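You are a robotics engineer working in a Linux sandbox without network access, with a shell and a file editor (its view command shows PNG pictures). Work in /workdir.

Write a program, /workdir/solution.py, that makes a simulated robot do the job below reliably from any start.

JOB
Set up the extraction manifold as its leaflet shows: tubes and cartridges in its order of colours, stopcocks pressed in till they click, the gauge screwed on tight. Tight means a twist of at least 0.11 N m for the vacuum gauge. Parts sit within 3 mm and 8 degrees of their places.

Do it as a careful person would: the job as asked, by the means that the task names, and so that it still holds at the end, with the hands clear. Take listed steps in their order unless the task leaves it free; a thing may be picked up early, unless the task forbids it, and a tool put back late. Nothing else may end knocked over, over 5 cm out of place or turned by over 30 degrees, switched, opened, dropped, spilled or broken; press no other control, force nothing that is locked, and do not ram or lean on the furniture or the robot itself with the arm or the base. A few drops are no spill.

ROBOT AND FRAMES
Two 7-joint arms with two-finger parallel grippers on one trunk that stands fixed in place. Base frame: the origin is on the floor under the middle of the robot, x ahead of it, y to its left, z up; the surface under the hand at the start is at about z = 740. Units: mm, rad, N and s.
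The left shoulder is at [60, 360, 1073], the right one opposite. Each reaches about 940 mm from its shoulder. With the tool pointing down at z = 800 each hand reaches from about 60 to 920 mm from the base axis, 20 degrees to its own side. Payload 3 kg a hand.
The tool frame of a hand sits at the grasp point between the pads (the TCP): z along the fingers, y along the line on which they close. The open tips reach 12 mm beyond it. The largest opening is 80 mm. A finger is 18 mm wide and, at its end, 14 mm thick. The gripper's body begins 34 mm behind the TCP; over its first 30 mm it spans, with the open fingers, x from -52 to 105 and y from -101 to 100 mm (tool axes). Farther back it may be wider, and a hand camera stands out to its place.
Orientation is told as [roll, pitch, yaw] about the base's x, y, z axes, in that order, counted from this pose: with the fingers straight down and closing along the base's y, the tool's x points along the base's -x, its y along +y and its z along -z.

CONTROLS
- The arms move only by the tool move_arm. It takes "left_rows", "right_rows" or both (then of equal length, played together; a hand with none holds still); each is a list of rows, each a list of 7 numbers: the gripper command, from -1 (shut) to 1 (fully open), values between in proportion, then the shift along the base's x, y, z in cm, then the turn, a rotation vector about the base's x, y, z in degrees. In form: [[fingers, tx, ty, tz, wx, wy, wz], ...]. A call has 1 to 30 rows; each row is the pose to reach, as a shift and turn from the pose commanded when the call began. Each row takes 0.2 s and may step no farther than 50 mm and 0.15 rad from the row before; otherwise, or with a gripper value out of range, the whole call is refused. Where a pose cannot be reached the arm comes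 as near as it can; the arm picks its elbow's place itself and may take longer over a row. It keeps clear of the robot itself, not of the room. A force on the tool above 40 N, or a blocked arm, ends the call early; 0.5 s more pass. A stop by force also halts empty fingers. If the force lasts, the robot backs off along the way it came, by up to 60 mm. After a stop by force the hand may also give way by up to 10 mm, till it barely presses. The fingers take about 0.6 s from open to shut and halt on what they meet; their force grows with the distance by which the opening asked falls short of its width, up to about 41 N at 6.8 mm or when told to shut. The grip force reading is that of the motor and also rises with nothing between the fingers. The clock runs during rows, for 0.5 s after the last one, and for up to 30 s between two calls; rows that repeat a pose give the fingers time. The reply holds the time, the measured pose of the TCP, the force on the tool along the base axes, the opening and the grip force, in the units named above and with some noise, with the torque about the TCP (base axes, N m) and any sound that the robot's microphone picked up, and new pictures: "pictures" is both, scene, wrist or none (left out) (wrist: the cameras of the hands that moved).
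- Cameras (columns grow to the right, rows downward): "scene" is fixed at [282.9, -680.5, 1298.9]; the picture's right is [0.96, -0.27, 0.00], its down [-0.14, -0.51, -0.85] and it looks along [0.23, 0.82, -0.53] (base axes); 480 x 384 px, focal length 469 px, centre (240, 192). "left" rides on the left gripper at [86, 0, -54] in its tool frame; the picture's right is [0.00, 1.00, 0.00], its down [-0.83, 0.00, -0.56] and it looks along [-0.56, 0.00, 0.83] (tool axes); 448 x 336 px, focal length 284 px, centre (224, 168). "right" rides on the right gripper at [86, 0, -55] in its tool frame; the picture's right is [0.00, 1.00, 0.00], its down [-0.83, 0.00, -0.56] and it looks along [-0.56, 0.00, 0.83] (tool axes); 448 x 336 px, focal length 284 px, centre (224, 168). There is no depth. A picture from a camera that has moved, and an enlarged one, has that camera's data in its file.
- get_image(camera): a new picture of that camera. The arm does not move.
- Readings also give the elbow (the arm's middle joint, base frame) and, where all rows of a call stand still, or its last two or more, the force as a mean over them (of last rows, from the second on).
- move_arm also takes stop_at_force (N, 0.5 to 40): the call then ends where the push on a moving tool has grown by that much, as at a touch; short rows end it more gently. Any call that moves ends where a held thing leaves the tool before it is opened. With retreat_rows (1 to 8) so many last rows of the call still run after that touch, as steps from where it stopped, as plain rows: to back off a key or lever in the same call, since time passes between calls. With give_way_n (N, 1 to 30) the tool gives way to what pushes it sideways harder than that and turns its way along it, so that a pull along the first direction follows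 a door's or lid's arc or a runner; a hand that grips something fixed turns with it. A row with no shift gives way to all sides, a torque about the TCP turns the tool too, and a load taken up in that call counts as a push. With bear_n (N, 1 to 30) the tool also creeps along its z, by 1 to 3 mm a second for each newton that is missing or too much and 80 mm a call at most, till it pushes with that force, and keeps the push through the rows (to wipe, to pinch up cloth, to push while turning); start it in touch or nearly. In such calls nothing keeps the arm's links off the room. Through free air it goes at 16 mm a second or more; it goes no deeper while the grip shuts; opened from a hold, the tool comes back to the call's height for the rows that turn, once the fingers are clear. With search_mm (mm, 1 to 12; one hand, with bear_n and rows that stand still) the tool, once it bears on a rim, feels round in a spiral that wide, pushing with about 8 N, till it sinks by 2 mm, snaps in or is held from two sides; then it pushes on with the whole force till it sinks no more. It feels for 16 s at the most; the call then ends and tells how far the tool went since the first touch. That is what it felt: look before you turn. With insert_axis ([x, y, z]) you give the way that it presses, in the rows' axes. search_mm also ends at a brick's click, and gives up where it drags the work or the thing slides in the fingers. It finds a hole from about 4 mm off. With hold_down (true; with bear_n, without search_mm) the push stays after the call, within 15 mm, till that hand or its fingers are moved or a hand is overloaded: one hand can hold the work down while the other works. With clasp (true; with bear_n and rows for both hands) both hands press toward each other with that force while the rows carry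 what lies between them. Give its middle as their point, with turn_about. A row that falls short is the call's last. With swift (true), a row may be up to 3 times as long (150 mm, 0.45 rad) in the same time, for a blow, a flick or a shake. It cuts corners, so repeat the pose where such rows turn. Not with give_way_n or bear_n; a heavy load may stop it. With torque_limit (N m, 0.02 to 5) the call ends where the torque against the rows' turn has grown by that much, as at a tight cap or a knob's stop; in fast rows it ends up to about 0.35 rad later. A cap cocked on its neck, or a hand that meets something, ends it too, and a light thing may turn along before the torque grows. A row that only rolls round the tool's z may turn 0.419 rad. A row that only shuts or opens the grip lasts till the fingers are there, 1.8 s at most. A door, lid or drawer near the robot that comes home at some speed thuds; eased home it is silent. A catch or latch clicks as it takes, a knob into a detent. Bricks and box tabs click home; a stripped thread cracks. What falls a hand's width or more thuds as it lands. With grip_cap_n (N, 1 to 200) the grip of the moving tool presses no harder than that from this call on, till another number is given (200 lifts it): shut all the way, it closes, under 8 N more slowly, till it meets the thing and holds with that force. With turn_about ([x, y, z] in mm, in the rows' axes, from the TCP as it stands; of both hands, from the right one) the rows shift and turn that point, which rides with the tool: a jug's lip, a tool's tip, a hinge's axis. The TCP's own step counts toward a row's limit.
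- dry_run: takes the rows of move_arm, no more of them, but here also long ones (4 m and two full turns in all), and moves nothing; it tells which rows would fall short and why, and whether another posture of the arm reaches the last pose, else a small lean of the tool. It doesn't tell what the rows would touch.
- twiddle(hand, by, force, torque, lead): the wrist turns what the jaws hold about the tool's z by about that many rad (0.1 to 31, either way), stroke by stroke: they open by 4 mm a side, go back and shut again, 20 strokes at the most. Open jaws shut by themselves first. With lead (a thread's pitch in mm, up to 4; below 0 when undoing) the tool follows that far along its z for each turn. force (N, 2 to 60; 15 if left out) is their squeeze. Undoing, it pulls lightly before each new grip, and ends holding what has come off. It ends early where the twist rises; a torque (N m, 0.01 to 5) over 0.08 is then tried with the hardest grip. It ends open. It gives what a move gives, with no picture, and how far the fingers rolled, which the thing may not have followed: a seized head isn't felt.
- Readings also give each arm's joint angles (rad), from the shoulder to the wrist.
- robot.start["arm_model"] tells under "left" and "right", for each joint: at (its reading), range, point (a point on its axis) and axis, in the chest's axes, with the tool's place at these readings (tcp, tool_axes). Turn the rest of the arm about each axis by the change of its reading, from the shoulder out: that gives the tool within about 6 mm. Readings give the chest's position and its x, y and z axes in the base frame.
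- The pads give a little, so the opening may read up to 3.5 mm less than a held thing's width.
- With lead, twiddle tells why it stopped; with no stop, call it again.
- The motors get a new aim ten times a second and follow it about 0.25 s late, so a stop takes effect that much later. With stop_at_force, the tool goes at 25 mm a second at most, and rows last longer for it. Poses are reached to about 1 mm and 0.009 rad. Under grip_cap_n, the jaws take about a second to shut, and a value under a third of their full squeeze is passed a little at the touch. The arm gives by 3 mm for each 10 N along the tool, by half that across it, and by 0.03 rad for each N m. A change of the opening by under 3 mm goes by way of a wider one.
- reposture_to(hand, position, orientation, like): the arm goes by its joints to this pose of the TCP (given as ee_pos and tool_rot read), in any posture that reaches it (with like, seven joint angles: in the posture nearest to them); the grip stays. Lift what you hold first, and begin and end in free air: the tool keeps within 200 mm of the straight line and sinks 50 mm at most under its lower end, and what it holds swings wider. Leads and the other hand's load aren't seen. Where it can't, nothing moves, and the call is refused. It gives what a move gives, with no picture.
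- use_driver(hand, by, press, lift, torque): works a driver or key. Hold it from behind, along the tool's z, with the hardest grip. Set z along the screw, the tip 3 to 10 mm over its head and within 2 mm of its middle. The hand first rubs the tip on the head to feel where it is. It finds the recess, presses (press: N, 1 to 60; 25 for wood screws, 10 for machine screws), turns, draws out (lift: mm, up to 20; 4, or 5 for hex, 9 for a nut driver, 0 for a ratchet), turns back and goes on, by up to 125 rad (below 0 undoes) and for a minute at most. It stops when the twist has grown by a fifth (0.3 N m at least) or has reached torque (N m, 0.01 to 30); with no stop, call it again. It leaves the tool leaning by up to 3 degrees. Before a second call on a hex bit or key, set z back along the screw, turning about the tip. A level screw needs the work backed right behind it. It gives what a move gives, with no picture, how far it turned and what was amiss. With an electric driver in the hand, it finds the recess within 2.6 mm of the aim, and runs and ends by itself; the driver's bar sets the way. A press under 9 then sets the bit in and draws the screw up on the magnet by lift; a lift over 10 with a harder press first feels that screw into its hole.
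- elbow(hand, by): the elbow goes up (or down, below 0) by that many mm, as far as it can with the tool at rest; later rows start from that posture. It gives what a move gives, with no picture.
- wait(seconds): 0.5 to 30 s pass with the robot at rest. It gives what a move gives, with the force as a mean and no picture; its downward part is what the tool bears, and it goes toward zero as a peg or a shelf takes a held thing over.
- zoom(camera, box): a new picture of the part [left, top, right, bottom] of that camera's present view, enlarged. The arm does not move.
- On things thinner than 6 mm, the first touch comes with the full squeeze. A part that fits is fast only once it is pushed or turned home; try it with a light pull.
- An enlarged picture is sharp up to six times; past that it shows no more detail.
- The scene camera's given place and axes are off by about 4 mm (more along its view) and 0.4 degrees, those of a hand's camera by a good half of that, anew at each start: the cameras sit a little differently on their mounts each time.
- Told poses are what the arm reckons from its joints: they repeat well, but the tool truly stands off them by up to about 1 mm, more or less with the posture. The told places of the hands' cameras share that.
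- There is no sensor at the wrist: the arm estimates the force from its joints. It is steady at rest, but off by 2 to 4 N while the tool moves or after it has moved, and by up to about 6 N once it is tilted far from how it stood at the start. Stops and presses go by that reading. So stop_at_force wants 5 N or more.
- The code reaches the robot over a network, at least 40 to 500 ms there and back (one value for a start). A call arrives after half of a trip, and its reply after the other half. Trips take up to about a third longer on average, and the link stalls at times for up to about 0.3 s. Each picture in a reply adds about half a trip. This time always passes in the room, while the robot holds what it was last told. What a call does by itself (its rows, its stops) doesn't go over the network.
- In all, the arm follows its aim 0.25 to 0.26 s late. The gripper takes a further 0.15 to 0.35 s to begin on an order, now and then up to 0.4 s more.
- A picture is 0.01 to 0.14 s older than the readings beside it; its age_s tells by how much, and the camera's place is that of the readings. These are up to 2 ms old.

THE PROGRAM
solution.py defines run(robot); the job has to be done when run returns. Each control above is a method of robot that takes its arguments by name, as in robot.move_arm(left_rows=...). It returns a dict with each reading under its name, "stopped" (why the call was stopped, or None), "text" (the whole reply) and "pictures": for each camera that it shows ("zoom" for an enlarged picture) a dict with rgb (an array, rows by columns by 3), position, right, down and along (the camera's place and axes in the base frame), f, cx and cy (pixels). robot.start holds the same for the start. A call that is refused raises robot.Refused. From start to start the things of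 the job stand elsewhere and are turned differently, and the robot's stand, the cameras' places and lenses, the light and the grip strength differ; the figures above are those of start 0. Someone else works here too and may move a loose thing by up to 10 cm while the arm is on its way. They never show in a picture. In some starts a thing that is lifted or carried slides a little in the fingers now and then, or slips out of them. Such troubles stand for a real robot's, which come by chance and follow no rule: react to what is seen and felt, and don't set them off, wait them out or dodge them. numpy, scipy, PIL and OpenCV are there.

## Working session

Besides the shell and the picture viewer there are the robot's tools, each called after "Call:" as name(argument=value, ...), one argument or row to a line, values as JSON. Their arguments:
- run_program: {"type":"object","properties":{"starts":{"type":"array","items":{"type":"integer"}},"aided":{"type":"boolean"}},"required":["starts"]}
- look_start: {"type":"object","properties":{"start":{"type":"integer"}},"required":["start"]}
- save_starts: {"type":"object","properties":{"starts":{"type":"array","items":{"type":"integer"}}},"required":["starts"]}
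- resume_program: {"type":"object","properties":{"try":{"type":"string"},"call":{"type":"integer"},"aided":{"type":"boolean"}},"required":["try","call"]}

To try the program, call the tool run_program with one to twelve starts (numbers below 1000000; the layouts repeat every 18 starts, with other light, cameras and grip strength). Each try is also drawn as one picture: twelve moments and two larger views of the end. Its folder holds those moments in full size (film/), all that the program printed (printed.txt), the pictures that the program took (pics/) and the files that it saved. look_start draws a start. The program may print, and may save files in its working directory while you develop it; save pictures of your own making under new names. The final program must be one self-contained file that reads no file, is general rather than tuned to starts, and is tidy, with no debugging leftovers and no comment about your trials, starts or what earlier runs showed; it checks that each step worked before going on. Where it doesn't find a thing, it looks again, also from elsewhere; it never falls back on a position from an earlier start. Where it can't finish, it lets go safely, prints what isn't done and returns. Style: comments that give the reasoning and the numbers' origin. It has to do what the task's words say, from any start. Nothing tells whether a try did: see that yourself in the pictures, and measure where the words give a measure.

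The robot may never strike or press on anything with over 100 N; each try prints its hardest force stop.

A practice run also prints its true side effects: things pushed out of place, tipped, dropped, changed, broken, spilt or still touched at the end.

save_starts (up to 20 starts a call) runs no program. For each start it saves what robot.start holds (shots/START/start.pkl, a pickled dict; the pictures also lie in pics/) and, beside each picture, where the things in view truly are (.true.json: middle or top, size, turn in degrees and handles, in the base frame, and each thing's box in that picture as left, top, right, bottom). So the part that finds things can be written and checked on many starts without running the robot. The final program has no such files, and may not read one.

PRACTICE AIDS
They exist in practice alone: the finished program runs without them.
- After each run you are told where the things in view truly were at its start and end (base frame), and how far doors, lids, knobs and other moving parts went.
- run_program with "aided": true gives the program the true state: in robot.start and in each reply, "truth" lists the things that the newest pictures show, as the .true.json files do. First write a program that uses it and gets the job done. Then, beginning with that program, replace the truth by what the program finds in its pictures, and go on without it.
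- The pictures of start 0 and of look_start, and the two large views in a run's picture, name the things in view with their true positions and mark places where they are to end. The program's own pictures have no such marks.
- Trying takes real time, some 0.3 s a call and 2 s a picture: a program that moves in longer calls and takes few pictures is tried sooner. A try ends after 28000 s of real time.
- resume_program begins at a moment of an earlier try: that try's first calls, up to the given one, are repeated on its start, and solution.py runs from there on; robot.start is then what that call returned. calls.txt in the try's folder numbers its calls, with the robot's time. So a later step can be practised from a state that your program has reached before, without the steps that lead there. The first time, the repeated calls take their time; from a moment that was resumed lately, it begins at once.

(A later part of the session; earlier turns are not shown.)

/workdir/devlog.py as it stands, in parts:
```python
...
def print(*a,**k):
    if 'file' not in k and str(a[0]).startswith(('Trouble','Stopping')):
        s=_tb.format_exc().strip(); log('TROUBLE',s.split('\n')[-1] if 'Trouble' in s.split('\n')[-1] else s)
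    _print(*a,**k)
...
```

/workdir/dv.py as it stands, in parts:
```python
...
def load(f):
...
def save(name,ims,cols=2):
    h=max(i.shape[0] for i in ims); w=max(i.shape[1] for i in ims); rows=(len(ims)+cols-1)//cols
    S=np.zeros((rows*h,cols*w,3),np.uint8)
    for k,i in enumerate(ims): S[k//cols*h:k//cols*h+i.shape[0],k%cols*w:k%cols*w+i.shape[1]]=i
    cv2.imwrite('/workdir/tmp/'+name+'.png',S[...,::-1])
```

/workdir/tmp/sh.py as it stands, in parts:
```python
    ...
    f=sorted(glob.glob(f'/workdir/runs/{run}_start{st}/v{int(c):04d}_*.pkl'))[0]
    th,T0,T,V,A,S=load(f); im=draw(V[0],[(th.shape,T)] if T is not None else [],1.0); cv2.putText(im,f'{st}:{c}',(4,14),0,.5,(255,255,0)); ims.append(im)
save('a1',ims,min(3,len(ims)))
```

View /workdir/runs/023_start39/film.png

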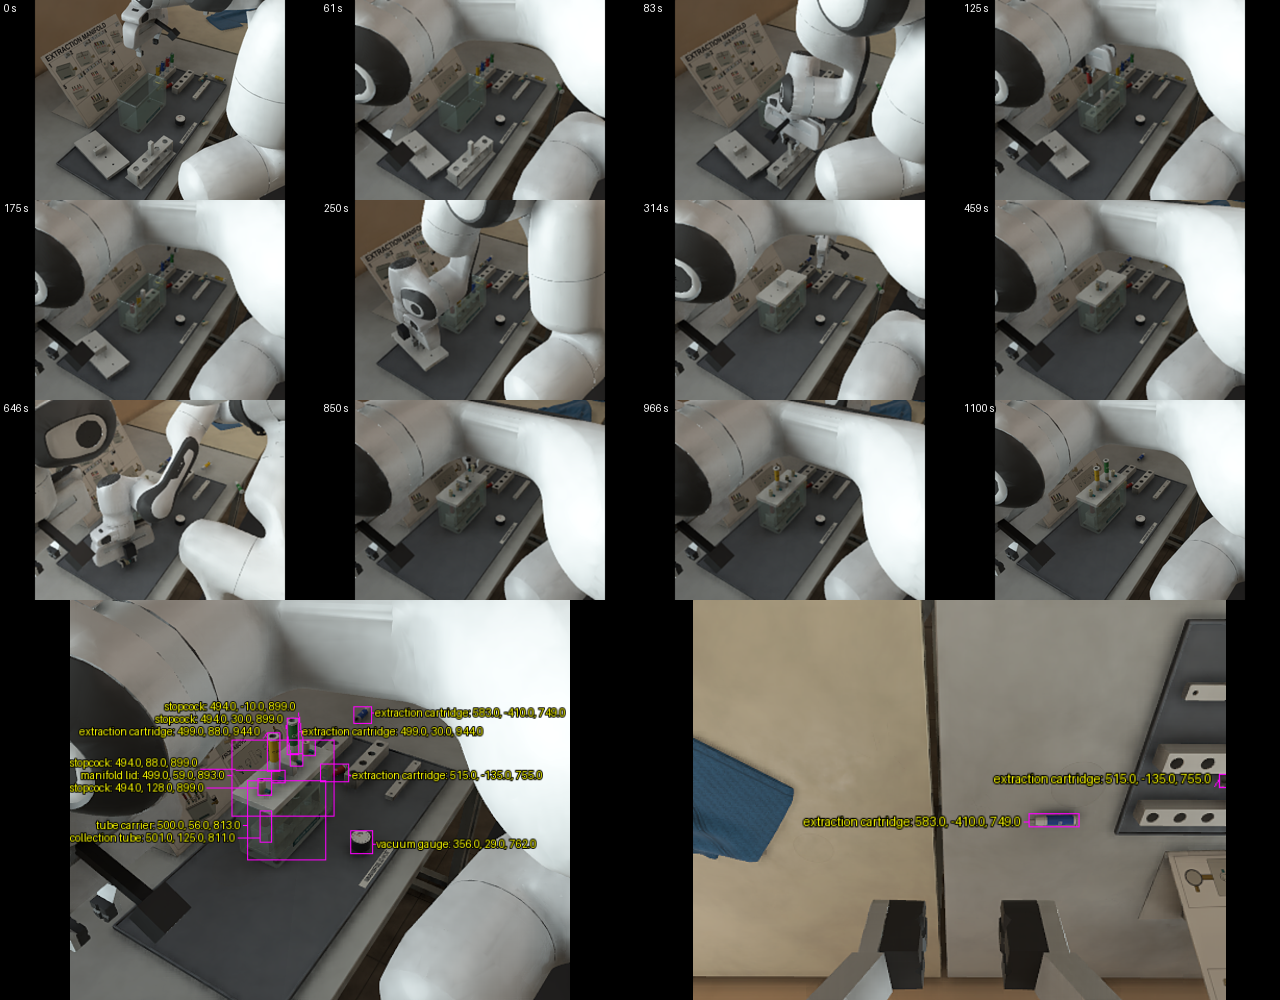

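```bash
cd /workdir && cat dev.py dv.py tmp/a2.py ed.py | cut -c1-200; cat x22.py
```

```text
"""Development helpers: load src modules into one namespace."""
import glob, pickle, sys, json, time
for f in sorted(glob.glob('/workdir/src/*.py')): exec(compile(open(f).read(),f,'exec'))
from meas import sheet, ld
np.set_printoptions(suppress=True,precision=2,linewidth=170)
NOM=pose((86,0,-54.5),np.array([[0,1,0],[-.8268,0,-.5625],[-.5625,0,.8268]]).T)
NOM[:3,:3]=Rotation.from_matrix(NOM[:3,:3]).as_matrix()
def told(s,h): return pose(s[h+'_ee_pos'],Rotation.from_euler('xyz',s[h+'_tool_rot']).as_matrix()@DOWN)
def which(c,s): return min(['left','right'],key=lambda h:np.linalg.norm(np.array(s[h+'_ee_pos'])-c['position']))
def draw(view,items,scale=1,screens=()):
    im=cv2.resize(view.rgb,None,fx=scale,fy=scale,interpolation=cv2.INTER_CUBIC)
    for sh,T in items:
        e=sh.outline(carry(inverse(T),view.eye)); P=carry(T,e[:,0]); P=P[view.shows(P,screens)]
        for u in view.pixels(P)*scale-.5: cv2.circle(im,tuple(int(x*16) for x in u),14,(255,0,255),-1,cv2.LINE_AA,4)
    return im
def show(T): return f"{T[:3,3].round(2)} r{np.degrees(rotvec(T[:3,:3])).round(2)}"
def _pads(gap,yb=9.72,x=8.75,zt=12.0,zr=-5.4,rho=4.0,yr=8.4):
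    s=Shape()
    for k in (-1,1):
        y=lambda d:k*(gap/2+d)
        s.line((x,y(yb),-5),(x,y(yb),7),-k*Y,DARK,step=.6)
        m=unit([66,0,80])
        s.line(np.array([x-rho,y(2.5),zt-rho])+rho*m,np.array([x-rho,y(9),zt-rho])+rho*m,-Z,DARK,step=.5)
        s.line((-x,y(2),zr),(-x,y(7.5),zr),Z,DARK,step=.5)
        s.line((-7.5,y(yr),zr),(7.5,y(yr),zr),-k*Y,DARK,step=1)
    return s
def mounts(i):
    s=pickle.load(open(f'/workdir/shots/{i}/start.pkl','rb')); M={}
    for h in ['right','left']:
        c=s['pictures'][h]
        T,q=fit(_pads(s[h+'_finger_gap']),pose(),[View(c,NOM,np.percentile(c['rgb'],95)*np.ones(3))],7,(3,3,3,.25,.25,.25),pivot=NOM[:3,3],rounds=4)
        M[h]=inverse(T)@NOM
    return M
def vw(run,n,M,white=(210,210,210)):
    c,s=ld(run,n); h=which(c,s); return View(c,told(s,h)@M[h],white)
def asview(d,M=None,white=(210,210,210)):
    cam=d['tool']@M[d['hand']] if M else d['camera']
    v=View(d,cam,white,[Solid(*s) for s in d.get('screens',())]); v.hand=d.get('hand')
    if 'clear' in d: v.clear=d['clear']
    return v
def survey(i):
    f=[g for r in ('009','010','011') for g in glob.glob(f'/workdir/runs/{r}_start{i}/log.pkl')][0]
    log=pickle.load(open(f,'rb'))[0]; M={}
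    for h in ['left','right']:
        d=log['views']['fing'+h]
        T,q=fit(_pads(d['gap']),pose(),[View(d,NOM,np.percentile(d['rgb'],95)*np.ones(3))],7,(3,3,3,.25,.25,.25),pivot=NOM[:3,3],rounds=4)
        M[h]=inverse(T)@NOM
    log['M']=M
    log['V']={n:asview(d,M) for n,d in log['views'].items()}
    log['things']=lambda n:[t for t in log['truth'].values() if n in t['name']]
    return log
def survey2(i):
    s=survey(i); b=pickle.load(open(f'/workdir/tmp/big{i}.pkl','rb')); s.update(b); W={}
    P=np.concatenate([carry(b['tray'],[(-35+dx,-261+y,30) for dx in(-12,0,12) for y in(-42,0,42)]),carry(b['lid'],[(x,y,17.5) for x in(-30,30) for y in(-80,-50,50,80)])])
    for h,n in(('left','overL'),('right','overR')):
        v=s['V'][n]; W[h]=np.median(sample(v.rgb,v.pixels(P[v.shows(P)])),0)
    s['W']=W; s['V']={n:asview(d,s['M'],W[d['hand']]) for n,d in s['views'].items()}
    return s
def screens_of(s):
    K=s['tray']
    return [x.at(s['tank']) for x in TANK_BULK]+[x.at(s['leaflet']) for x in LEAFLET.solids]+[x.at(s['lid']) for x in LID.solids]+[x.at(s['carrier']) for x in CARRIER.solids]+[x.at(s['gauge']) for x i
def true_parts(i):
    """lying parts from vision, corrected by the truth"""
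    tr,hits=pickle.load(open(f'/workdir/tmp/hits{i}.pkl','rb')); parts=pickle.load(open(f'/workdir/tmp/parts{i}.pkl','rb')); out=[]
    for k,(t,(kind,T)) in enumerate(zip(tr,parts)):
        c=(5,0,8) if kind=='stopcock' else (0,0,29.5)
        if np.linalg.norm((carry(T,c)-t['centre'])[:2])>10 or kind!='stopcock':
            H=[h for h in hits[k] if np.linalg.norm((carry(h[2],c)-t['centre'])[:2])<8]; T2=max(H,key=lambda h:h[1])[2]
            if angle(T2[:3,2],T[:3,2])>30: T=T2
        a=T[:3,2]; a=unit(a*(1,1,0))*np.sin(np.radians(t['tilt']))+Z*np.cos(np.radians(t['tilt']))
        R=axes(a,T[:3,0]); out.append((kind,pose(np.array(t['centre'])-R@c,R)))
    return out
class FakeRobot:
    def __init__(s,start): s.start=start
    def get_image(s,camera): return s.start
def fake(i):
    """bench and arms for layout i, from the survey and the truth"""
    s=survey2(i); b=Bench(); K=pose(s['kit']); r=FakeRobot(s['start'])
    b.tray.T=K; b.tank.T=K.copy(); b.leaflet.T=s['leaflet']; b.lid.T=s['lid']; b.carrier.T=s['carrier']; b.gauge.T=s['gauge']
    sc=iter(b.stopcocks)
    for kind,T in true_parts(i):
        (next(sc) if kind=='stopcock' else [c for c in b.cartridges if c.colour==kind][0]).T=T
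    for t,p in zip(b.tubes,RACK_PLACES): t.T=K@pose(p)
    return b,[Arm(r,h) for h in('left','right')],s
from dev import *
def load(f):
    kind,colour,T0,T,views,arms,solids=pickle.load(open(f,'rb'))
    shape={'stopcock':STOPCOCK,'lid':LID,'tank':TANK,'carrier':CARRIER,'gauge':GAUGE}.get(kind) or (CARTRIDGES if kind=='cartridge' else TUBES)[colour]
    V=[];A=[]
    for d in views:
        k=int(np.argmin([np.linalg.norm((a[1]@MOUNT)[:3,3]-d['camera'][:3,3]) for a in arms]))
        v=View(d,d['camera'],arms[k][0]); v.clear=d['clear']; V.append(v); A.append(arms[k])
    th=Thing(kind,shape,colour); th.T=T0
    return th,T0,T,V,A,[Solid(*s) for s in solids]
def save(name,ims,cols=2):
    h=max(i.shape[0] for i in ims); w=max(i.shape[1] for i in ims); rows=(len(ims)+cols-1)//cols
    S=np.zeros((rows*h,cols*w,3),np.uint8)
    for k,i in enumerate(ims): S[k//cols*h:k//cols*h+i.shape[0],k%cols*w:k%cols*w+i.shape[1]]=i
    cv2.imwrite('/workdir/tmp/'+name+'.png',S[...,::-1])
import sys,re; sys.path.insert(0,'/workdir')
from dv import *
def entries(pat,runs='020'):
    for lg in sorted(glob.glob(f'/workdir/runs/{runs}_start*/log.txt')):
        for l in open(lg):
            m=re.match(r'\[(\d+) \d+s\]\s+(measure|grip|locate) (.*?) \[.*tilt (\d+) ERR \[(.*?)\] ttilt (\d+)',l)
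            if m and re.search(pat,m[2]+' '+m[3]):
                yield lg.replace('log.txt',f'v{int(m[1]):04d}_{m[2]}.pkl'),np.array(m[5].split(),float),int(m[4]),int(m[6])
if __name__=='__main__':
    ims=[]
    zs=np.arange(-14,72,.1); ys=np.arange(-13,13,.1)
    for f,err,tilt,tt in entries('(grip|measure) .*cartridge'):
        if abs(tilt-tt)>0 or np.abs(err).max()>5: continue
        th,T0,T,V,A,S=load(f); v=V[0]; T=shifted(T,-err); e=carry(inverse(T),v.eye)
        if 'measure' in f and tilt<20: continue
        u=unit(e*(1,1,0)); w=np.cross(Z,u)
        r=np.where(zs<0,2.2,7.8)[:,None]; front=np.sqrt(np.maximum(r**2-ys**2,0))
        P=zs[:,None,None]*Z+ys[None,:,None]*w+front[...,None]*u
        ims.append(sample(v.rgb,v.pixels(carry(T,P))))
    print(len(ims)); ims=ims[::2][:12]
    out=np.concatenate([i[:,60:200] for i in ims],1)
    for z in range(-10,71,5): cv2.line(out,(0,int((z+14)*10)),(15,int((z+14)*10)),(255,0,255)); cv2.putText(out,str(z),(16,int((z+14)*10)+4),0,.4,(255,0,255))
    save('a1',[out],1)
def sub(f,a,b,n=1):
    f='/workdir/src/'+[x for x in __import__('os').listdir('/workdir/src') if x.startswith(f)][0] if len(f)==1 else f
    s=open(f).read(); assert s.count(a)>=1,(f,a); assert n is None or s.count(a)==n,(f,a,s.count(a)); open(f,'w').write(s.replace(a,b))
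def between(f,a,b,new):
    """replace from the start of a up to (not including) b; b=None: to the end"""
    f='/workdir/src/'+[x for x in __import__('os').listdir('/workdir/src') if x.startswith(f)][0] if len(f)==1 else f
    s=open(f).read(); assert s.count(a)==1,(f,a,s.count(a)); i=s.index(a); j=len(s) if b is None else s.index(b,i+len(a)); open(f,'w').write(s[:i]+new+s[j:])

def _do(self):
    b=self.bench; robot=self.robot
    tube=next(t for t in b.tubes if t.colour=='blue'); tube.placed=True; tube.T=b.tank.T@pose((0,-69,14.6))
    for a in self.mover.arms: self.mover.parked.discard(a); self.mover.park(a)
    out=[]
    for a in self.mover.arms:
        for z in (770,950):
            for r in (450,600,750,850):
                for yaw in (0,90):
                    P=[pose((60+r*np.cos(t),a.side*(360-r*np.sin(t)),z),about(Z,-a.side*(np.degrees(t)-yaw))@DOWN) for t in np.radians(np.arange(0,91,5))]
                    if a.side<0 and yaw: continue
                    try: rep=robot.dry_run(**{a.name+'_rows':a.rows(P)}); txt=rep['text']; keys=list(rep)
                    except Exception as e: txt='EXC '+str(e); keys=None
                    out.append((a.name,z,r,yaw,txt))
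    log('keys',keys); keep('dry',out)
    tank=b.tank; riders={p:inverse(tank.T)@p.T for p in b.parts if p.placed}
    def truth():
        return [(t['name'],np.round(t['centre'],1).tolist(),t['yaw'],t['tilt']) for t in D.truth if any(k in t['name'] for k in('tank','carrier'))]
    def drag(x,y,lift=9):
        place=b.home@pose((x,y,0)); lead=1 if (place-tank.T)[:3,3]@tank.T[:3,0]>0 else -1
        for p in riders: p.T=None
        plan=self.hands.plan(tank,top_grasps(tank,(40.5*lead,0,118),8,(90,270),(0,-8,8)),Seat(place,TANK_TOP)); arm=plan.arm; tool=plan.grasp.tools[0]
        log('DRAG',x,y,lead,arm.name,plan.cost,truth())
        self.mover.travel(arm,shifted(tool,40*Z),plan.grasp.widths[0]); arm.move(tool,step=4,stop_at_force=9); arm.move(tool,opening=0,hold=3,grip_cap_n=200); say(arm,'shut')
        grip=inverse(arm.tool)@tank.T; T0=arm.tool
        arm.move(shifted(T0,lift*Z),step=3,hold=2); say(arm,'lifted')
        goal=shifted(place,lift*Z)@inverse(grip); mid=pose((goal[:3,3]+arm.tool[:3,3])/2,goal[:3,:3]); mid[2,3]=goal[2,3]
        log('cmd z',goal[2,3])
        def rows(P):
            return arm.rows(P)
        arm.move(goal,step=8,hold=2); say(arm,'dragged'); arm.picture(); log(truth(),arm.reply[arm.name+'_moment'])
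        arm.move(shifted(place,0*Z)@inverse(grip),step=3,hold=2); say(arm,'down')
        arm.move(arm.tool,opening=arm.gap+7,hold=2); say(arm,'open'); arm.move(shifted(arm.tool,20*Z),step=10); arm.move(shifted(arm.tool,40*Z))
        tank.T=place
        try: self.eyes.inspect(tank)
        except Trouble as e: log(e); self.eyes.find(tank)
        log('aim',carry(place,(0,-29,66)).round(1),truth())
    log([(p.name,carry(inverse(b.home),p.middle).round()) for p in b.scattered()],carry(inverse(b.home),b.lid.middle))
    self.hands.shift(min(b.stopcocks,key=lambda p:np.linalg.norm(carry(inverse(b.home),p.middle)-(-96,-3,8))))
    log([(p.name,carry(inverse(b.home),p.middle).round()) for p in b.scattered()])
    for x,y in DRAGS: drag(x,y)
Job.do=_do
DRAGS=[(-70,0),(0,0),(-30,45),(0,0),(-5,50),(0,0)]
```

```bash
cd /workdir && cat > solution.py <<'E'
import numpy as np
def run(robot):
    def go(tag,*row,n=1):
        rows=[[-1,*(np.array(row)*(k+1)/n)] for k in range(n)]
        r=robot.move_arm(left_rows=rows,pictures='wrist')
        T=[(t['name'][:10],[round(x,1) for x in t['centre']],t['yaw'],t['tilt']) for t in r.get('truth',[]) if t['centre'][2]>880 and ('stop' in t['name'] or 'lid' in t['name'])]
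        s=[l for l in r['text'].split('\n') if l.startswith('heard')]
        print(tag,r['left_ee_pos'],round(np.degrees(r['left_tool_rot'][2])),r['left_contact_force'],r['left_moment'],s,(r['stopped'] or '')[:30],T)
        return 'pop' in ' '.join(s)
    for k in range(5): go('tw',0,0,0,0,0,5,n=2)
    go('back',0,0,0,0,0,-25,n=6)
    go('up',0,0,.3,0,0,0,n=2)
    for k in range(5):
        if go('tw',0,0,0,0,0,5,n=2): break
    else:
        for k in range(4):
            if go('tilt',0,0,0,3,0,0,n=2): break
    go('up',0,0,.3,0,0,0,n=2)
    go('up',0,0,.5,0,0,0,n=2)
E
```

```text
(no output)
```

Call:
resume_program(
  try="023_start23",
  call=240,
  aided=true,
)

```text
start 23: the program ran to its end; ended at 648 s after 18 calls; force stops 0; side effects: spe cock0 is still touched; picture: runs/024_start23/film.png
truly, at the start (base frame, mm): tube carrier middle [410.0, 388.0, 802.0], turned -90.0 degrees; manifold lid middle [535.0, 388.0, 767.0], turned -90.0 degrees; collection tube middle [560.0, -124.0, 796.0], turned -90.0 degrees; extraction cartridge middle [321.0, -226.0, 753.0], turned -174.0 degrees; collection tube middle [560.0, -40.0, 796.0], turned -90.0 degrees; extraction cartridge middle [599.0, -222.0, 749.0], turned 105.0 degrees; collection tube middle [560.0, -166.0, 796.0], turned -90.0 degrees; extraction cartridge middle [342.0, 241.0, 755.0], turned 35.0 degrees; collection tube middle [560.0, -82.0, 796.0], turned -90.0 degrees; extraction cartridge middle [368.0, 6.0, 755.0], turned 81.0 degrees; stopcock middle [524.0, -21.0, 752.0], turned 12.0 degrees; stopcock middle [403.0, -238.0, 746.0], turned -18.0 degrees; stopcock middle [401.0, 160.0, 752.0], turned 5.0 degrees; stopcock middle [322.0, -105.0, 752.0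], turned 158.0 degrees; vacuum gauge middle [310.0, 106.0, 762.0], turned -122.0 degrees; manifold tank middle [500.0, 129.0, 812.0], turned -90.0 degrees
truly, at the end (base frame, mm): tube carrier middle [497.0, 158.0, 813.0], turned 90.0 degrees; manifold lid middle [497.0, 160.0, 893.0], turned -90.0 degrees; collection tube middle [497.0, 227.0, 811.0], turned -90.0 degrees; extraction cartridge middle [321.0, -226.0, 753.0], turned -174.0 degrees; extraction cartridge middle [599.0, -222.0, 749.0], turned 105.0 degrees; extraction cartridge middle [395.0, 427.0, 755.0], turned 165.0 degrees; extraction cartridge middle [368.0, 7.0, 755.0], turned 81.0 degrees; stopcock middle [493.0, 229.0, 911.0], turned -68.0 degrees; stopcock middle [403.0, -238.0, 746.0], turned -18.0 degrees; stopcock middle [322.0, -105.0, 752.0], turned 158.0 degrees; vacuum gauge middle [310.0, 106.0, 762.0], turned -122.0 degrees; manifold tank middle [496.0, 130.0, 812.0], turned -90.0 degrees; manifold kit tray middle [455.0, 150.0, 758.0], turned -90.0 degrees; extraction manifold leaflet middle [758.0, 153.0, 873.0], turned -98.0 degrees
0 [1.5, -1.1, 0.9] [-0.04, 0.25, -0.14] []  [('manifold l', [497.0, 160.0, 893.0], -90.0, 0), ('stopcock', [493.0, 227.0, 900.0], -70.0, 0)]
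tw [497.6, 228.5, 917.0] -65 [2.0, -0.6, 1.4] [-0.04, 0.11, 0.04] []  [('manifold l', [497.0, 160.0, 893.0], -90.0, 0), ('stopcock', [493.0, 227.0, 900.0], -65.0, 0)]
back [497.6, 228.2, 916.9] -90 [-0.2, -1.4, 0.8] [0.11, 0.03, -0.09] []  [('manifold l', [497.0, 160.0, 893.0], -90.0, 0), ('stopcock', [492.0, 229.0, 900.0], -90.0, 0)]
up [497.7, 228.2, 919.7] -90 [0.1, 0.7, 0.2] [0.01, 0.05, -0.18] []  [('manifold l', [497.0, 160.0, 893.0], -90.0, 0), ('stopcock', [492.0, 229.0, 903.0], -90.0, 0)]
tw [497.7, 228.2, 919.5] -85 [-0.3, -0.5, -0.3] [-0.03, -0.14, -0.05] []  [('manifold l', [497.0, 160.0, 893.0], -90.0, 0), ('stopcock', [492.0, 228.0, 903.0], -85.0, 0)]
tw [497.6, 228.2, 919.5] -80 [0.4, -0.9, 0.9] [-0.03, 0.02, -0.09] []  [('manifold l', [497.0, 160.0, 893.0], -90.0, 0), ('stopcock', [492.0, 228.0, 903.0], -80.0, 0)]
tw [497.6, 228.1, 919.5] -75 [0.3, -1.8, 1.6] [0.09, 0.1, -0.23] []  [('manifold l', [497.0, 160.0, 893.0], -90.0, 0), ('stopcock', [492.0, 227.0, 903.0], -75.0, 0)]
tw [497.6, 228.2, 919.4] -70 [-1.0, -0.9, 2.3] [0.09, -0.19, -0.17] []  [('manifold l', [497.0, 160.0, 893.0], -90.0, 0), ('stopcock', [493.0, 227.0, 903.0], -70.0, 0)]
tw [497.6, 228.2, 919.4] -65 [-1.3, 0.1, 0.7] [-0.07, -0.09, 0.0] []  [('manifold l', [497.0, 160.0, 893.0], -90.0, 0), ('stopcock', [493.0, 226.0, 903.0], -65.0, 0)]
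tilt [497.6, 227.6, 919.3] -65 [-1.8, -4.6, 1.6] [0.04, 0.15, 0.05] []  [('manifold l', [497.0, 160.0, 893.0], -90.0, 0), ('stopcock', [493.0, 227.0, 903.0], -65.0, 3)]
tilt [497.5, 227.1, 919.4] -65 [-1.5, -5.1, 2.0] [-0.08, 0.15, -0.05] []  [('manifold l', [497.0, 160.0, 893.0], -90.0, 0), ('stopcock', [493.0, 227.0, 903.0], -65.0, 4)]
tilt [497.2, 226.9, 919.4] -65 [-1.2, -5.4, 1.1] [-0.21, 0.24, 0.09] []  [('manifold l', [497.0, 160.0, 893.0], -90.0, 0), ('stopcock', [492.0, 227.0, 903.0], -66.0, 4)]
tilt [496.8, 226.6, 919.2] -65 [-3.5, -6.8, 1.7] [-0.19, 0.2, 0.13] []  [('manifold l', [497.0, 160.0, 893.0], -90.0, 0), ('stopcock', [492.0, 227.0, 902.0], -68.0, 4)]
up [496.6, 226.5, 921.4] -65 [-2.7, -5.4, -0.4] [-0.23, 0.15, 0.03] []  [('manifold l', [497.0, 160.0, 893.0], -90.0, 0), ('stopcock', [492.0, 227.0, 905.0], -68.0, 4)]
up [497.2, 228.8, 927.6] -64 [1.0, -1.5, 1.3] [0.19, 0.05, -0.06] []  [('manifold l', [497.0, 160.0, 893.0], -90.0, 0), ('stopcock', [493.0, 229.0, 911.0], -68.0, 5)]
```

```bash
cd /workdir && head -5 runs/024_start23/printed.txt | cut -c1-250; tail -22 runs/024_start23/calls.txt | head -6
```

```text
tw [497.7, 228.3, 916.8] -85 [1.3, 0.4, 1.3] [-0.07, 0.13, 0.01] ['heard: pop']  [('manifold l', [497.0, 160.0, 893.0], -90.0, 0), ('stopcock', [493.0, 228.0, 900.0], -85.0, 0)]
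tw [497.5, 228.4, 916.9] -80 [-0.3, 0.4, 0.3] [-0.06, 0.03, 0.09] []  [('manifold l', [497.0, 160.0, 893.0], -90.0, 0), ('stopcock', [492.0, 228.0, 900.0], -80.0, 0)]
tw [497.6, 228.4, 917.0] -75 [0.7, 0.0, 0.3] [0.03, 0.19, -0.09] []  [('manifold l', [497.0, 160.0, 893.0], -90.0, 0), ('stopcock', [492.0, 227.0, 900.0], -75.0, 0)]
tw [497.6, 228.5, 917.0] -70 [1.5, -1.1, 0.9] [-0.04, 0.25, -0.14] []  [('manifold l', [497.0, 160.0, 893.0], -90.0, 0), ('stopcock', [493.0, 227.0, 900.0], -70.0, 0)]
tw [497.6, 228.5, 917.0] -65 [2.0, -0.6, 1.4] [-0.04, 0.11, 0.04] []  [('manifold l', [497.0, 160.0, 893.0], -90.0, 0), ('stopcock', [493.0, 227.0, 900.0], -65.0, 0)]
237 618.1 s move_arm
238 619.3 s move_arm
239 621.3 s move_arm
240 622.9 s move_arm
241 624.0 s move_arm
242 625.4 s move_arm
```

```bash
cd /workdir; grep -h "measure tank" runs/02[123]*/log.txt -H | sed -E 's/runs\///; s/\/log.txt//; s/ +/ /g; s/\[ /[/g; s/ \]/]/g; s/measure tank//; s/ttilt//; s/ [0-9]+s\]/]/' | awk '{print}' | cut -c1-135 | awk 'NR>0' | grep -v "^021" | head -90
```

```text
022_start5:[156]  [0.12] moved [0. 0. 0.] [0. 0. 0.] at [431. 127. 812.] tilt 0 ERR [24.2 -4.2 -0.]  0 dyaw 1.5
022_start5:[158]  [0.09] moved [0. 0. 0.] [0. 0. 0.] at [431. 127. 812.] tilt 0 ERR [24.2 -4.2 -0.]  0 dyaw 1.5
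022_start5:[160]  [0.44] moved [2.2 -3.8 -0.5] [0. 0. -1.] at [407. 130. 812.] tilt 0 ERR [0.3 -0.8 -0.2]  0 dyaw 0.4
022_start5:[172]  [0.1] moved [0. 0. 0.] [0. 0. 0.] at [501. 126. 812.] tilt 0 ERR [-23.8 -2.8 -0.]  0 dyaw -0.5
022_start5:[174]  [0.08] moved [0. 0. 0.] [0. 0. 0.] at [501. 126. 812.] tilt 0 ERR [-23.8 -2.8 -0.]  0 dyaw -0.5
022_start5:[176]  [0.42] moved [-2.4 -0.7 -0.5] [-0. 0. 0.] at [526. 129. 812.] tilt 0 ERR [0.9 -0.4 -0.2]  0 dyaw -0.1
022_start5:[189]  [0.21] moved [0. 0. 0.] [0. 0. 0.] at [472. 171. 812.] tilt 0 ERR [4.6 16.5 -0.1]  0 dyaw 7.5
022_start5:[209]  [0.35] moved [7.7 -9.8 -0.6] [0. 0. 0.] at [509. 116. 811.] tilt 0 ERR [0. 0.4 -0.6]  0 dyaw -0.2
022_start5:[221]  [0.12] moved [0. 0. 0.] [0. 0. 0.] at [497. 176. 812.] tilt 0 ERR [22.6 -0.7 -0.1]  0 dyaw -0.5
022_start5:[223]  [0.1] moved [0. 0. 0.] [0. 0. 0.] at [497. 176. 812.] tilt 0 ERR [22.6 -0.7 -0.1]  0 dyaw -0.5
022_start5:[225]  [0.41] moved [1.2 2. -0.6] [-0. 0. -0.] at [474. 177. 812.] tilt 0 ERR [0.3 0. -0.4]  0 dyaw -0.5
022_start5:[237]  [0.11] moved [0. 0. 0.] [0. 0. 0.] at [501. 126. 812.] tilt 0 ERR [-24.8 -0.8 -0.]  0 dyaw -0.5
022_start5:[239]  [0.08] moved [0. 0. 0.] [0. 0. 0.] at [501. 126. 812.] tilt 0 ERR [-24.8 -0.8 -0.]  0 dyaw -0.5
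022_start5:[241]  [0.45] moved [1.4 2.5 -0.5] [-0. 0. 0.] at [526. 128. 812.] tilt 0 ERR [0.2 0.6 -0.3]  0 dyaw 0.0
023_start20:[4]  [0.41] moved [1.5 0.3 -0.6] [-0. 0. -0.] at [550. 78. 811.] tilt 0 ERR [0.2 -1. -0.6]  0 dyaw -0.1
023_start20:[37]  [0.42] moved [-0.1 0.1 -0.4] [-0. -0. 0.] at [550. 78. 811.] tilt 0 ERR [0.2 -0.8 -1.]  0 dyaw 0.1
023_start20:[158]  [0.3] moved [0. 0.7 -0.3] [0. -0. -0.] at [550. 79. 811.] tilt 0 ERR [0.2 -0.1 -1.4]  0 dyaw 0.0
023_start20:[169]  [0.36] moved [9.4 0.1 -0.5] [-0. -0. -0.] at [572. 260. 811.] tilt 0 ERR [0. -0.3 -1.3]  0 dyaw -0.3
023_start20:[218]  [0.31] moved [0.1 -0.2 -0.1] [0. -0. 0.] at [572. 259. 811.] tilt 0 ERR [0.2 -0.5 -1.4]  0 dyaw 0.0
023_start20:[229]  [0.35] moved [-11.2 1.1 -0.5] [-0. -0. 0.] at [538. 78. 811.] tilt 0 ERR [-0.1 -0.1 -1.1]  0 dyaw 0.2
023_start23:[4]  [0.45] moved [0.3 -0.8 -0.1] [-0. 0. -0.] at [500. 129. 812.] tilt 0 ERR [0.4 -0.3 0.1]  0 dyaw 0.0
023_start23:[24]  [0.49] moved [-0.2 0.4 -0.3] [0. -0. 0.] at [500. 129. 812.] tilt 0 ERR [0.1 0.1 -0.2]  0 dyaw 0.1
023_start23:[143]  [0.39] moved [0.3 0.4 -0.4] [-0. -0. -0.] at [500. 130. 811.] tilt 0 ERR [0.4 0.5 -0.6]  0 dyaw 0.1
023_start23:[154]  [0.35] moved [2. -1.1 -0.4] [-0. -0. 0.] at [564. 298. 811.] tilt 0 ERR [-0.3 -0.1 -0.7]  0 dyaw 0.5
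023_start23:[189]  [0.33] moved [0.7 0.6 0.] [0. -0. -0.] at [564. 298. 811.] tilt 0 ERR [0. 0.3 -0.7]  0 dyaw 0.3
023_start23:[200]  [0.42] moved [-4. 0.1 -0.5] [-0. -0. 0.] at [496. 130. 812.] tilt 0 ERR [0.3 -0.3 -0.4]  0 dyaw 0.2
023_start26:[4]  [0.26] moved [-0.3 -0. 0.5] [-0. -0. 1.] at [650. 30. 812.] tilt 0 ERR [-0.4 0.6 0.5]  0 dyaw 0.8
023_start26:[32]  [0.56] moved [1.2 0.1 -0.5] [0. -0. -1.] at [650. 30. 812.] tilt 0 ERR [0.3 0.7 -0.]  0 dyaw -0.2
023_start26:[149]  [0.28] moved [-0.6 -11.3 -0.4] [-0. 0. 0.] at [650. 18. 812.] tilt 0 ERR [-0.2 -10.6 -0.4]  0 dyaw -0.1
023_start26:[160]  [0.39] moved [-11. 9. -0.3] [-0. 0. -0.] at [635. 78. 812.] tilt 0 ERR [0.2 -1. 0.1]  0 dyaw -0.4
023_start26:[209]  [0.35] moved [-0.6 3.1 -0.7] [0. 0. -0.] at [635. 81. 811.] tilt 0 ERR [-0.4 2. -0.6]  0 dyaw -0.5
023_start26:[220]  [0.1] moved [0. 0. 0.] [0. 0. 0.] at [596. 107. 812.] tilt 0 ERR [14.3 0.6 0.3]  0 dyaw -0.2
023_start26:[222]  [0.12] moved [0. 0. 0.] [0. 0. 0.] at [596. 107. 812.] tilt 0 ERR [14.3 0.6 0.3]  0 dyaw -0.2
023_start26:[225]  [0.41] moved [1.2 -2.4 -0.2] [-0. 0. 1.] at [583. 105. 812.] tilt 0 ERR [0.7 -0.7 -0.3]  0 dyaw -0.2
023_start26:[227]  [0.33] moved [0.3 -10.8 -0.4] [0. -0. -0.] at [583. 94. 811.] tilt 0 ERR [0.9 -11.6 -0.7]  0 dyaw -0.2
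023_start26:[238]  [0.09] moved [0. 0. 0.] [0. 0. 0.] at [604. 109. 812.] tilt 0 ERR [-13.2 -11.3 0.3]  0 dyaw 0.8
023_start26:[240]  [0.07] moved [0. 0. 0.] [0. 0. 0.] at [604. 109. 812.] tilt 0 ERR [-13.2 -11.3 0.3]  0 dyaw 0.8
023_start26:[243]  [0.45] moved [-1.3 0.2 -0.1] [-0. 0. 0.] at [617. 120. 812.] tilt 0 ERR [0.2 -0.4 -0.3]  0 dyaw 0.2
023_start26:[245]  [0.41] moved [-0.3 1.3 -0.3] [0. 0. 0.] at [617. 121. 811.] tilt 0 ERR [-0.1 0.9 -0.6]  0 dyaw 0.4
023_start26:[256]  [0.14] moved [0. 0. 0.] [0. 0. 0.] at [595. 109. 812.] tilt 0 ERR [14.3 0.7 0.3]  0 dyaw -0.2
023_start26:[258]  [0.1] moved [0. 0. 0.] [0. 0. 0.] at [595. 109. 812.] tilt 0 ERR [14.3 0.7 0.3]  0 dyaw -0.2
023_start26:[261]  [0.43] moved [1.5 2.3 -0.2] [-0. 0. 1.] at [581. 108. 812.] tilt 0 ERR [0.2 -0.1 -0.3]  0 dyaw -0.3
023_start26:[263]  [0.36] moved [0.2 -11.4 -0.5] [0. -0. 0.] at [581. 96. 811.] tilt 0 ERR [0.5 -11.6 -0.8]  0 dyaw -0.2
023_start26:[274]  [0.4] moved [10.4 7.2 -0.1] [0. -0. -0.] at [614. 115. 812.] tilt 0 ERR [-0.4 -5.1 0.2]  0 dyaw -0.3
023_start26:[291]  [0.41] moved [0.4 6.4 -0.7] [0. -0. -0.] at [614. 121. 812.] tilt 0 ERR [-0. 1.3 -0.5]  0 dyaw -0.4
023_start26:[302]  [0.45] moved [6.4 -0.7 -0.6] [-0. -0. -0.] at [661. 29. 812.] tilt 0 ERR [0.5 -0.6 -0.1]  0 dyaw -0.2
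023_start31:[4]  [0.28] moved [1. -3.9 -0.1] [0. 0. -0.] at [701. 78. 812.] tilt 0 ERR [0.9 -1.3 0.2]  0 dyaw 0.2
023_start31:[39]  [0.4] moved [-0.6 2.4 -0.6] [-0. -0. -0.] at [700. 80. 812.] tilt 0 ERR [0.2 1.1 -0.4]  0 dyaw 0.1
023_start31:[154]  [0.16] moved [0. 0. 0.] [0. 0. 0.] at [700. 80. 812.] tilt 0 ERR [0.2 1.1 -0.4]  0 dyaw 0.1
023_start31:[156]  [0.27] moved [-0.3 -0.8 -0.6] [0. 0. 0.] at [700. 79. 811.] tilt 0 ERR [-0. 0.3 -1.]  0 dyaw 0.2
023_start31:[167]  [0.25] moved [-14.3 -0.1 -0.8] [-0. 0. 0.] at [636. 87. 811.] tilt 0 ERR [0.1 -0.5 -0.6]  0 dyaw -0.5
023_start31:[189]  [0.35] moved [-0.1 2.3 0.] [0. -0. 0.] at [636. 90. 811.] tilt 0 ERR [-0. 1.6 -0.6]  0 dyaw -0.5
023_start31:[200]  [0.07] moved [0. 0. 0.] [0. 0. 0.] at [704. 78. 812.] tilt 0 ERR [-14.9 1.7 0.2]  0 dyaw 0.2
023_start31:[202]  [0.16] moved [0. 0. 0.] [0. 0. 0.] at [704. 78. 812.] tilt 0 ERR [-14.9 1.7 0.2]  0 dyaw 0.2
023_start31:[209]  [0.27] moved [-7.3 9.6 -1.3] [2. 3. -1.] at [553. -200. 810.] tilt 3 ERR [-166. -275.5 -1.5]  0 dyaw -0.7
023_start31:[212]  [0.05] moved [0. 0. 0.] [0. 0. 0.] at [553. -200. 810.] tilt 3
023_start31:[215]  [0.04] moved [0. 0. 0.] [0. 0. 0.] at [553. -200. 810.] tilt 3
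023_start31:[217]  [0.04] moved [0. 0. 0.] [0. 0. 0.] at [553. -200. 810.] tilt 3
023_start31:[239]  [0.28] moved [-2.8 -0. -0.3] [-0. -0. 0.] at [720. 78. 812.] tilt 0 ERR [0.9 1.7 -0.1]  0 dyaw 0.7
023_start31:[242]  [0.17] moved [0. 0. 0.] [0. 0. 0.] at [720. 78. 812.] tilt 0 ERR [0.9 1.7 -0.1]  0 dyaw 0.7
023_start31:[244]  [0.23] moved [0. 0. 0.] [0. 0. 0.] at [720. 78. 812.] tilt 0 ERR [0.9 1.7 -0.1]  0 dyaw 0.7
023_start31:[246]  [0.23] moved [0. 0. 0.] [0. 0. 0.] at [720. 78. 812.] tilt 0 ERR [0.9 1.7 -0.1]  0 dyaw 0.7
023_start31:[253]  [0.27] moved [-7. 4.4 -1.6] [2. 3. -1.] at [553. -200. 810.] tilt 3 ERR [-165.8 -276. -1.9]  0 dyaw -0.8
023_start31:[256]  [0.04] moved [0. 0. 0.] [0. 0. 0.] at [553. -200. 810.] tilt 3
023_start31:[259]  [0.04] moved [0. 0. 0.] [0. 0. 0.] at [553. -200. 810.] tilt 3
023_start31:[261]  [0.04] moved [0. 0. 0.] [0. 0. 0.] at [553. -200. 810.] tilt 3
023_start31:[283]  [0.31] moved [-1. 2.2 -0.4] [-0. -0. 0.] at [720. 78. 812.] tilt 0 ERR [0.9 1.6 -0.1]  0 dyaw 0.8
023_start31:[286]  [0.19] moved [0. 0. 0.] [0. 0. 0.] at [720. 78. 812.] tilt 0 ERR [0.9 1.6 -0.1]  0 dyaw 0.8
023_start31:[288]  [0.24] moved [0. 0. 0.] [0. 0. 0.] at [720. 78. 812.] tilt 0 ERR [0.9 1.6 -0.1]  0 dyaw 0.8
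023_start31:[290]  [0.24] moved [0. 0. 0.] [0. 0. 0.] at [720. 78. 812.] tilt 0 ERR [0.9 1.6 -0.1]  0 dyaw 0.8
023_start39:[4]  [0.29] moved [1.7 0. -0.3] [-0. 0. -0.] at [501. 30. 812.] tilt 0 ERR [0.6 1. -0.1]  0 dyaw -0.2
023_start39:[25]  [0.35] moved [-0.9 -0.7 -0.6] [0. -0. 0.] at [500. 29. 811.] tilt 0 ERR [-0.2 0.2 -0.8]  0 dyaw 0.0
023_start40:[4]  [0.26] moved [0.7 -3.9 -0.3] [0. -0. 0.] at [651. 128. 812.] tilt 0 ERR [1.2 -1.4 0.1]  0 dyaw 0.4
023_start40:[26]  [0.35] moved [-1.8 1.9 -0.3] [-0. -0. -0.] at [649. 129. 812.] tilt 0 ERR [-0.9 0.5 -0.2]  0 dyaw 0.1
023_start42:[4]  [0.26] moved [0.6 -1.1 0.] [0. -0. -0.] at [600. 77. 812.] tilt 0 ERR [-0.5 -2. -0.]  0 dyaw 0.1
023_start42:[26]  [0.3] moved [-0.3 1. 0.2] [0. -0. -0.] at [599. 78. 812.] tilt 0 ERR [-0.9 -1.1 0.2]  0 dyaw -0.0
023_start42:[128]  [0.14] moved [0. 0. 0.] [0. 0. 0.] at [599. 78. 812.] tilt 0 ERR [-0.9 -1.1 0.2]  0 dyaw -0.0
023_start42:[130]  [0.17] moved [0. 0. 0.] [0. 0. 0.] at [599. 78. 812.] tilt 0 ERR [-0.9 -1.1 0.2]  0 dyaw -0.0
023_start42:[132]  [0.18] moved [0. 0. 0.] [0. 0. 0.] at [599. 78. 812.] tilt 0 ERR [-0.9 -1.1 0.2]  0 dyaw -0.0
023_start42:[135]  [0.25] moved [-1.7 0.9 -0.5] [0. 0. -1.] at [600. 79. 812.] tilt 0 ERR [-0.2 0. -0.4]  0 dyaw -0.3
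023_start42:[138]  [0.15] moved [0. 0. 0.] [0. 0. 0.] at [600. 79. 812.] tilt 0 ERR [-0.2 0. -0.4]  0 dyaw -0.3
023_start42:[140]  [0.19] moved [0. 0. 0.] [0. 0. 0.] at [600. 79. 812.] tilt 0 ERR [-0.2 0. -0.4]  0 dyaw -0.3
023_start42:[142]  [0.2] moved [0. 0. 0.] [0. 0. 0.] at [600. 79. 812.] tilt 0 ERR [-0.2 0. -0.4]  0 dyaw -0.3
023_start42:[145]  [0.25] moved [0. 0. 0.] [0. 0. 0.] at [598. 79. 812.] tilt 0 ERR [-2.3 0.4 0.]  0 dyaw 0.4
023_start42:[173]  [0.39] moved [-4.3 1.3 -0.4] [0. 0. -0.] at [598. 81. 812.] tilt 0 ERR [-2. 1.7 -0.4]  0 dyaw 0.1
023_start42:[177]  [0.16] moved [0. 0. 0.] [0. 0. 0.] at [598. 81. 812.] tilt 0 ERR [-2. 1.7 -0.4]  0 dyaw 0.1
023_start42:[179]  [0.16] moved [0. 0. 0.] [0. 0. 0.] at [598. 81. 812.] tilt 0 ERR [-2. 1.7 -0.4]  0 dyaw 0.1
023_start42:[181]  [0.22] moved [0. 0. 0.] [0. 0. 0.] at [598. 81. 812.] tilt 0 ERR [-2. 1.7 -0.4]  0 dyaw 0.1
023_start42:[184]  [0.26] moved [1. -1.3 -0.5] [-0. 0. -1.] at [600. 79. 812.] tilt 0 ERR [-0. -0.2 -0.4]  0 dyaw -0.4
023_start42:[187]  [0.15] moved [0. 0. 0.] [0. 0. 0.] at [600. 79. 812.] tilt 0 ERR [-0. -0.2 -0.4]  0 dyaw -0.4
```

```bash
cd /workdir/tmp && cat > t30.py <<'E'
from a2 import *
ims=[]
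for st,c in ((42,26),(42,130),(42,132),(42,128),(31,156),(31,244),(26,149),(26,160),(26,32)):
    f=glob.glob(f'/workdir/runs/023_start{st}/v{c:04d}_measure.pkl')[0]
    th,T0,T,V,A,S=load(f); im=V[0].rgb.copy()
    im=np.clip(255*(im/255.)**0.7,0,255).astype(np.uint8); cv2.putText(im,f'{st}:{c}',(4,14),0,.5,(255,255,0)); ims.append(im)
save('a1',ims,3)
E
python t30.py
```

```text
(no output)
```

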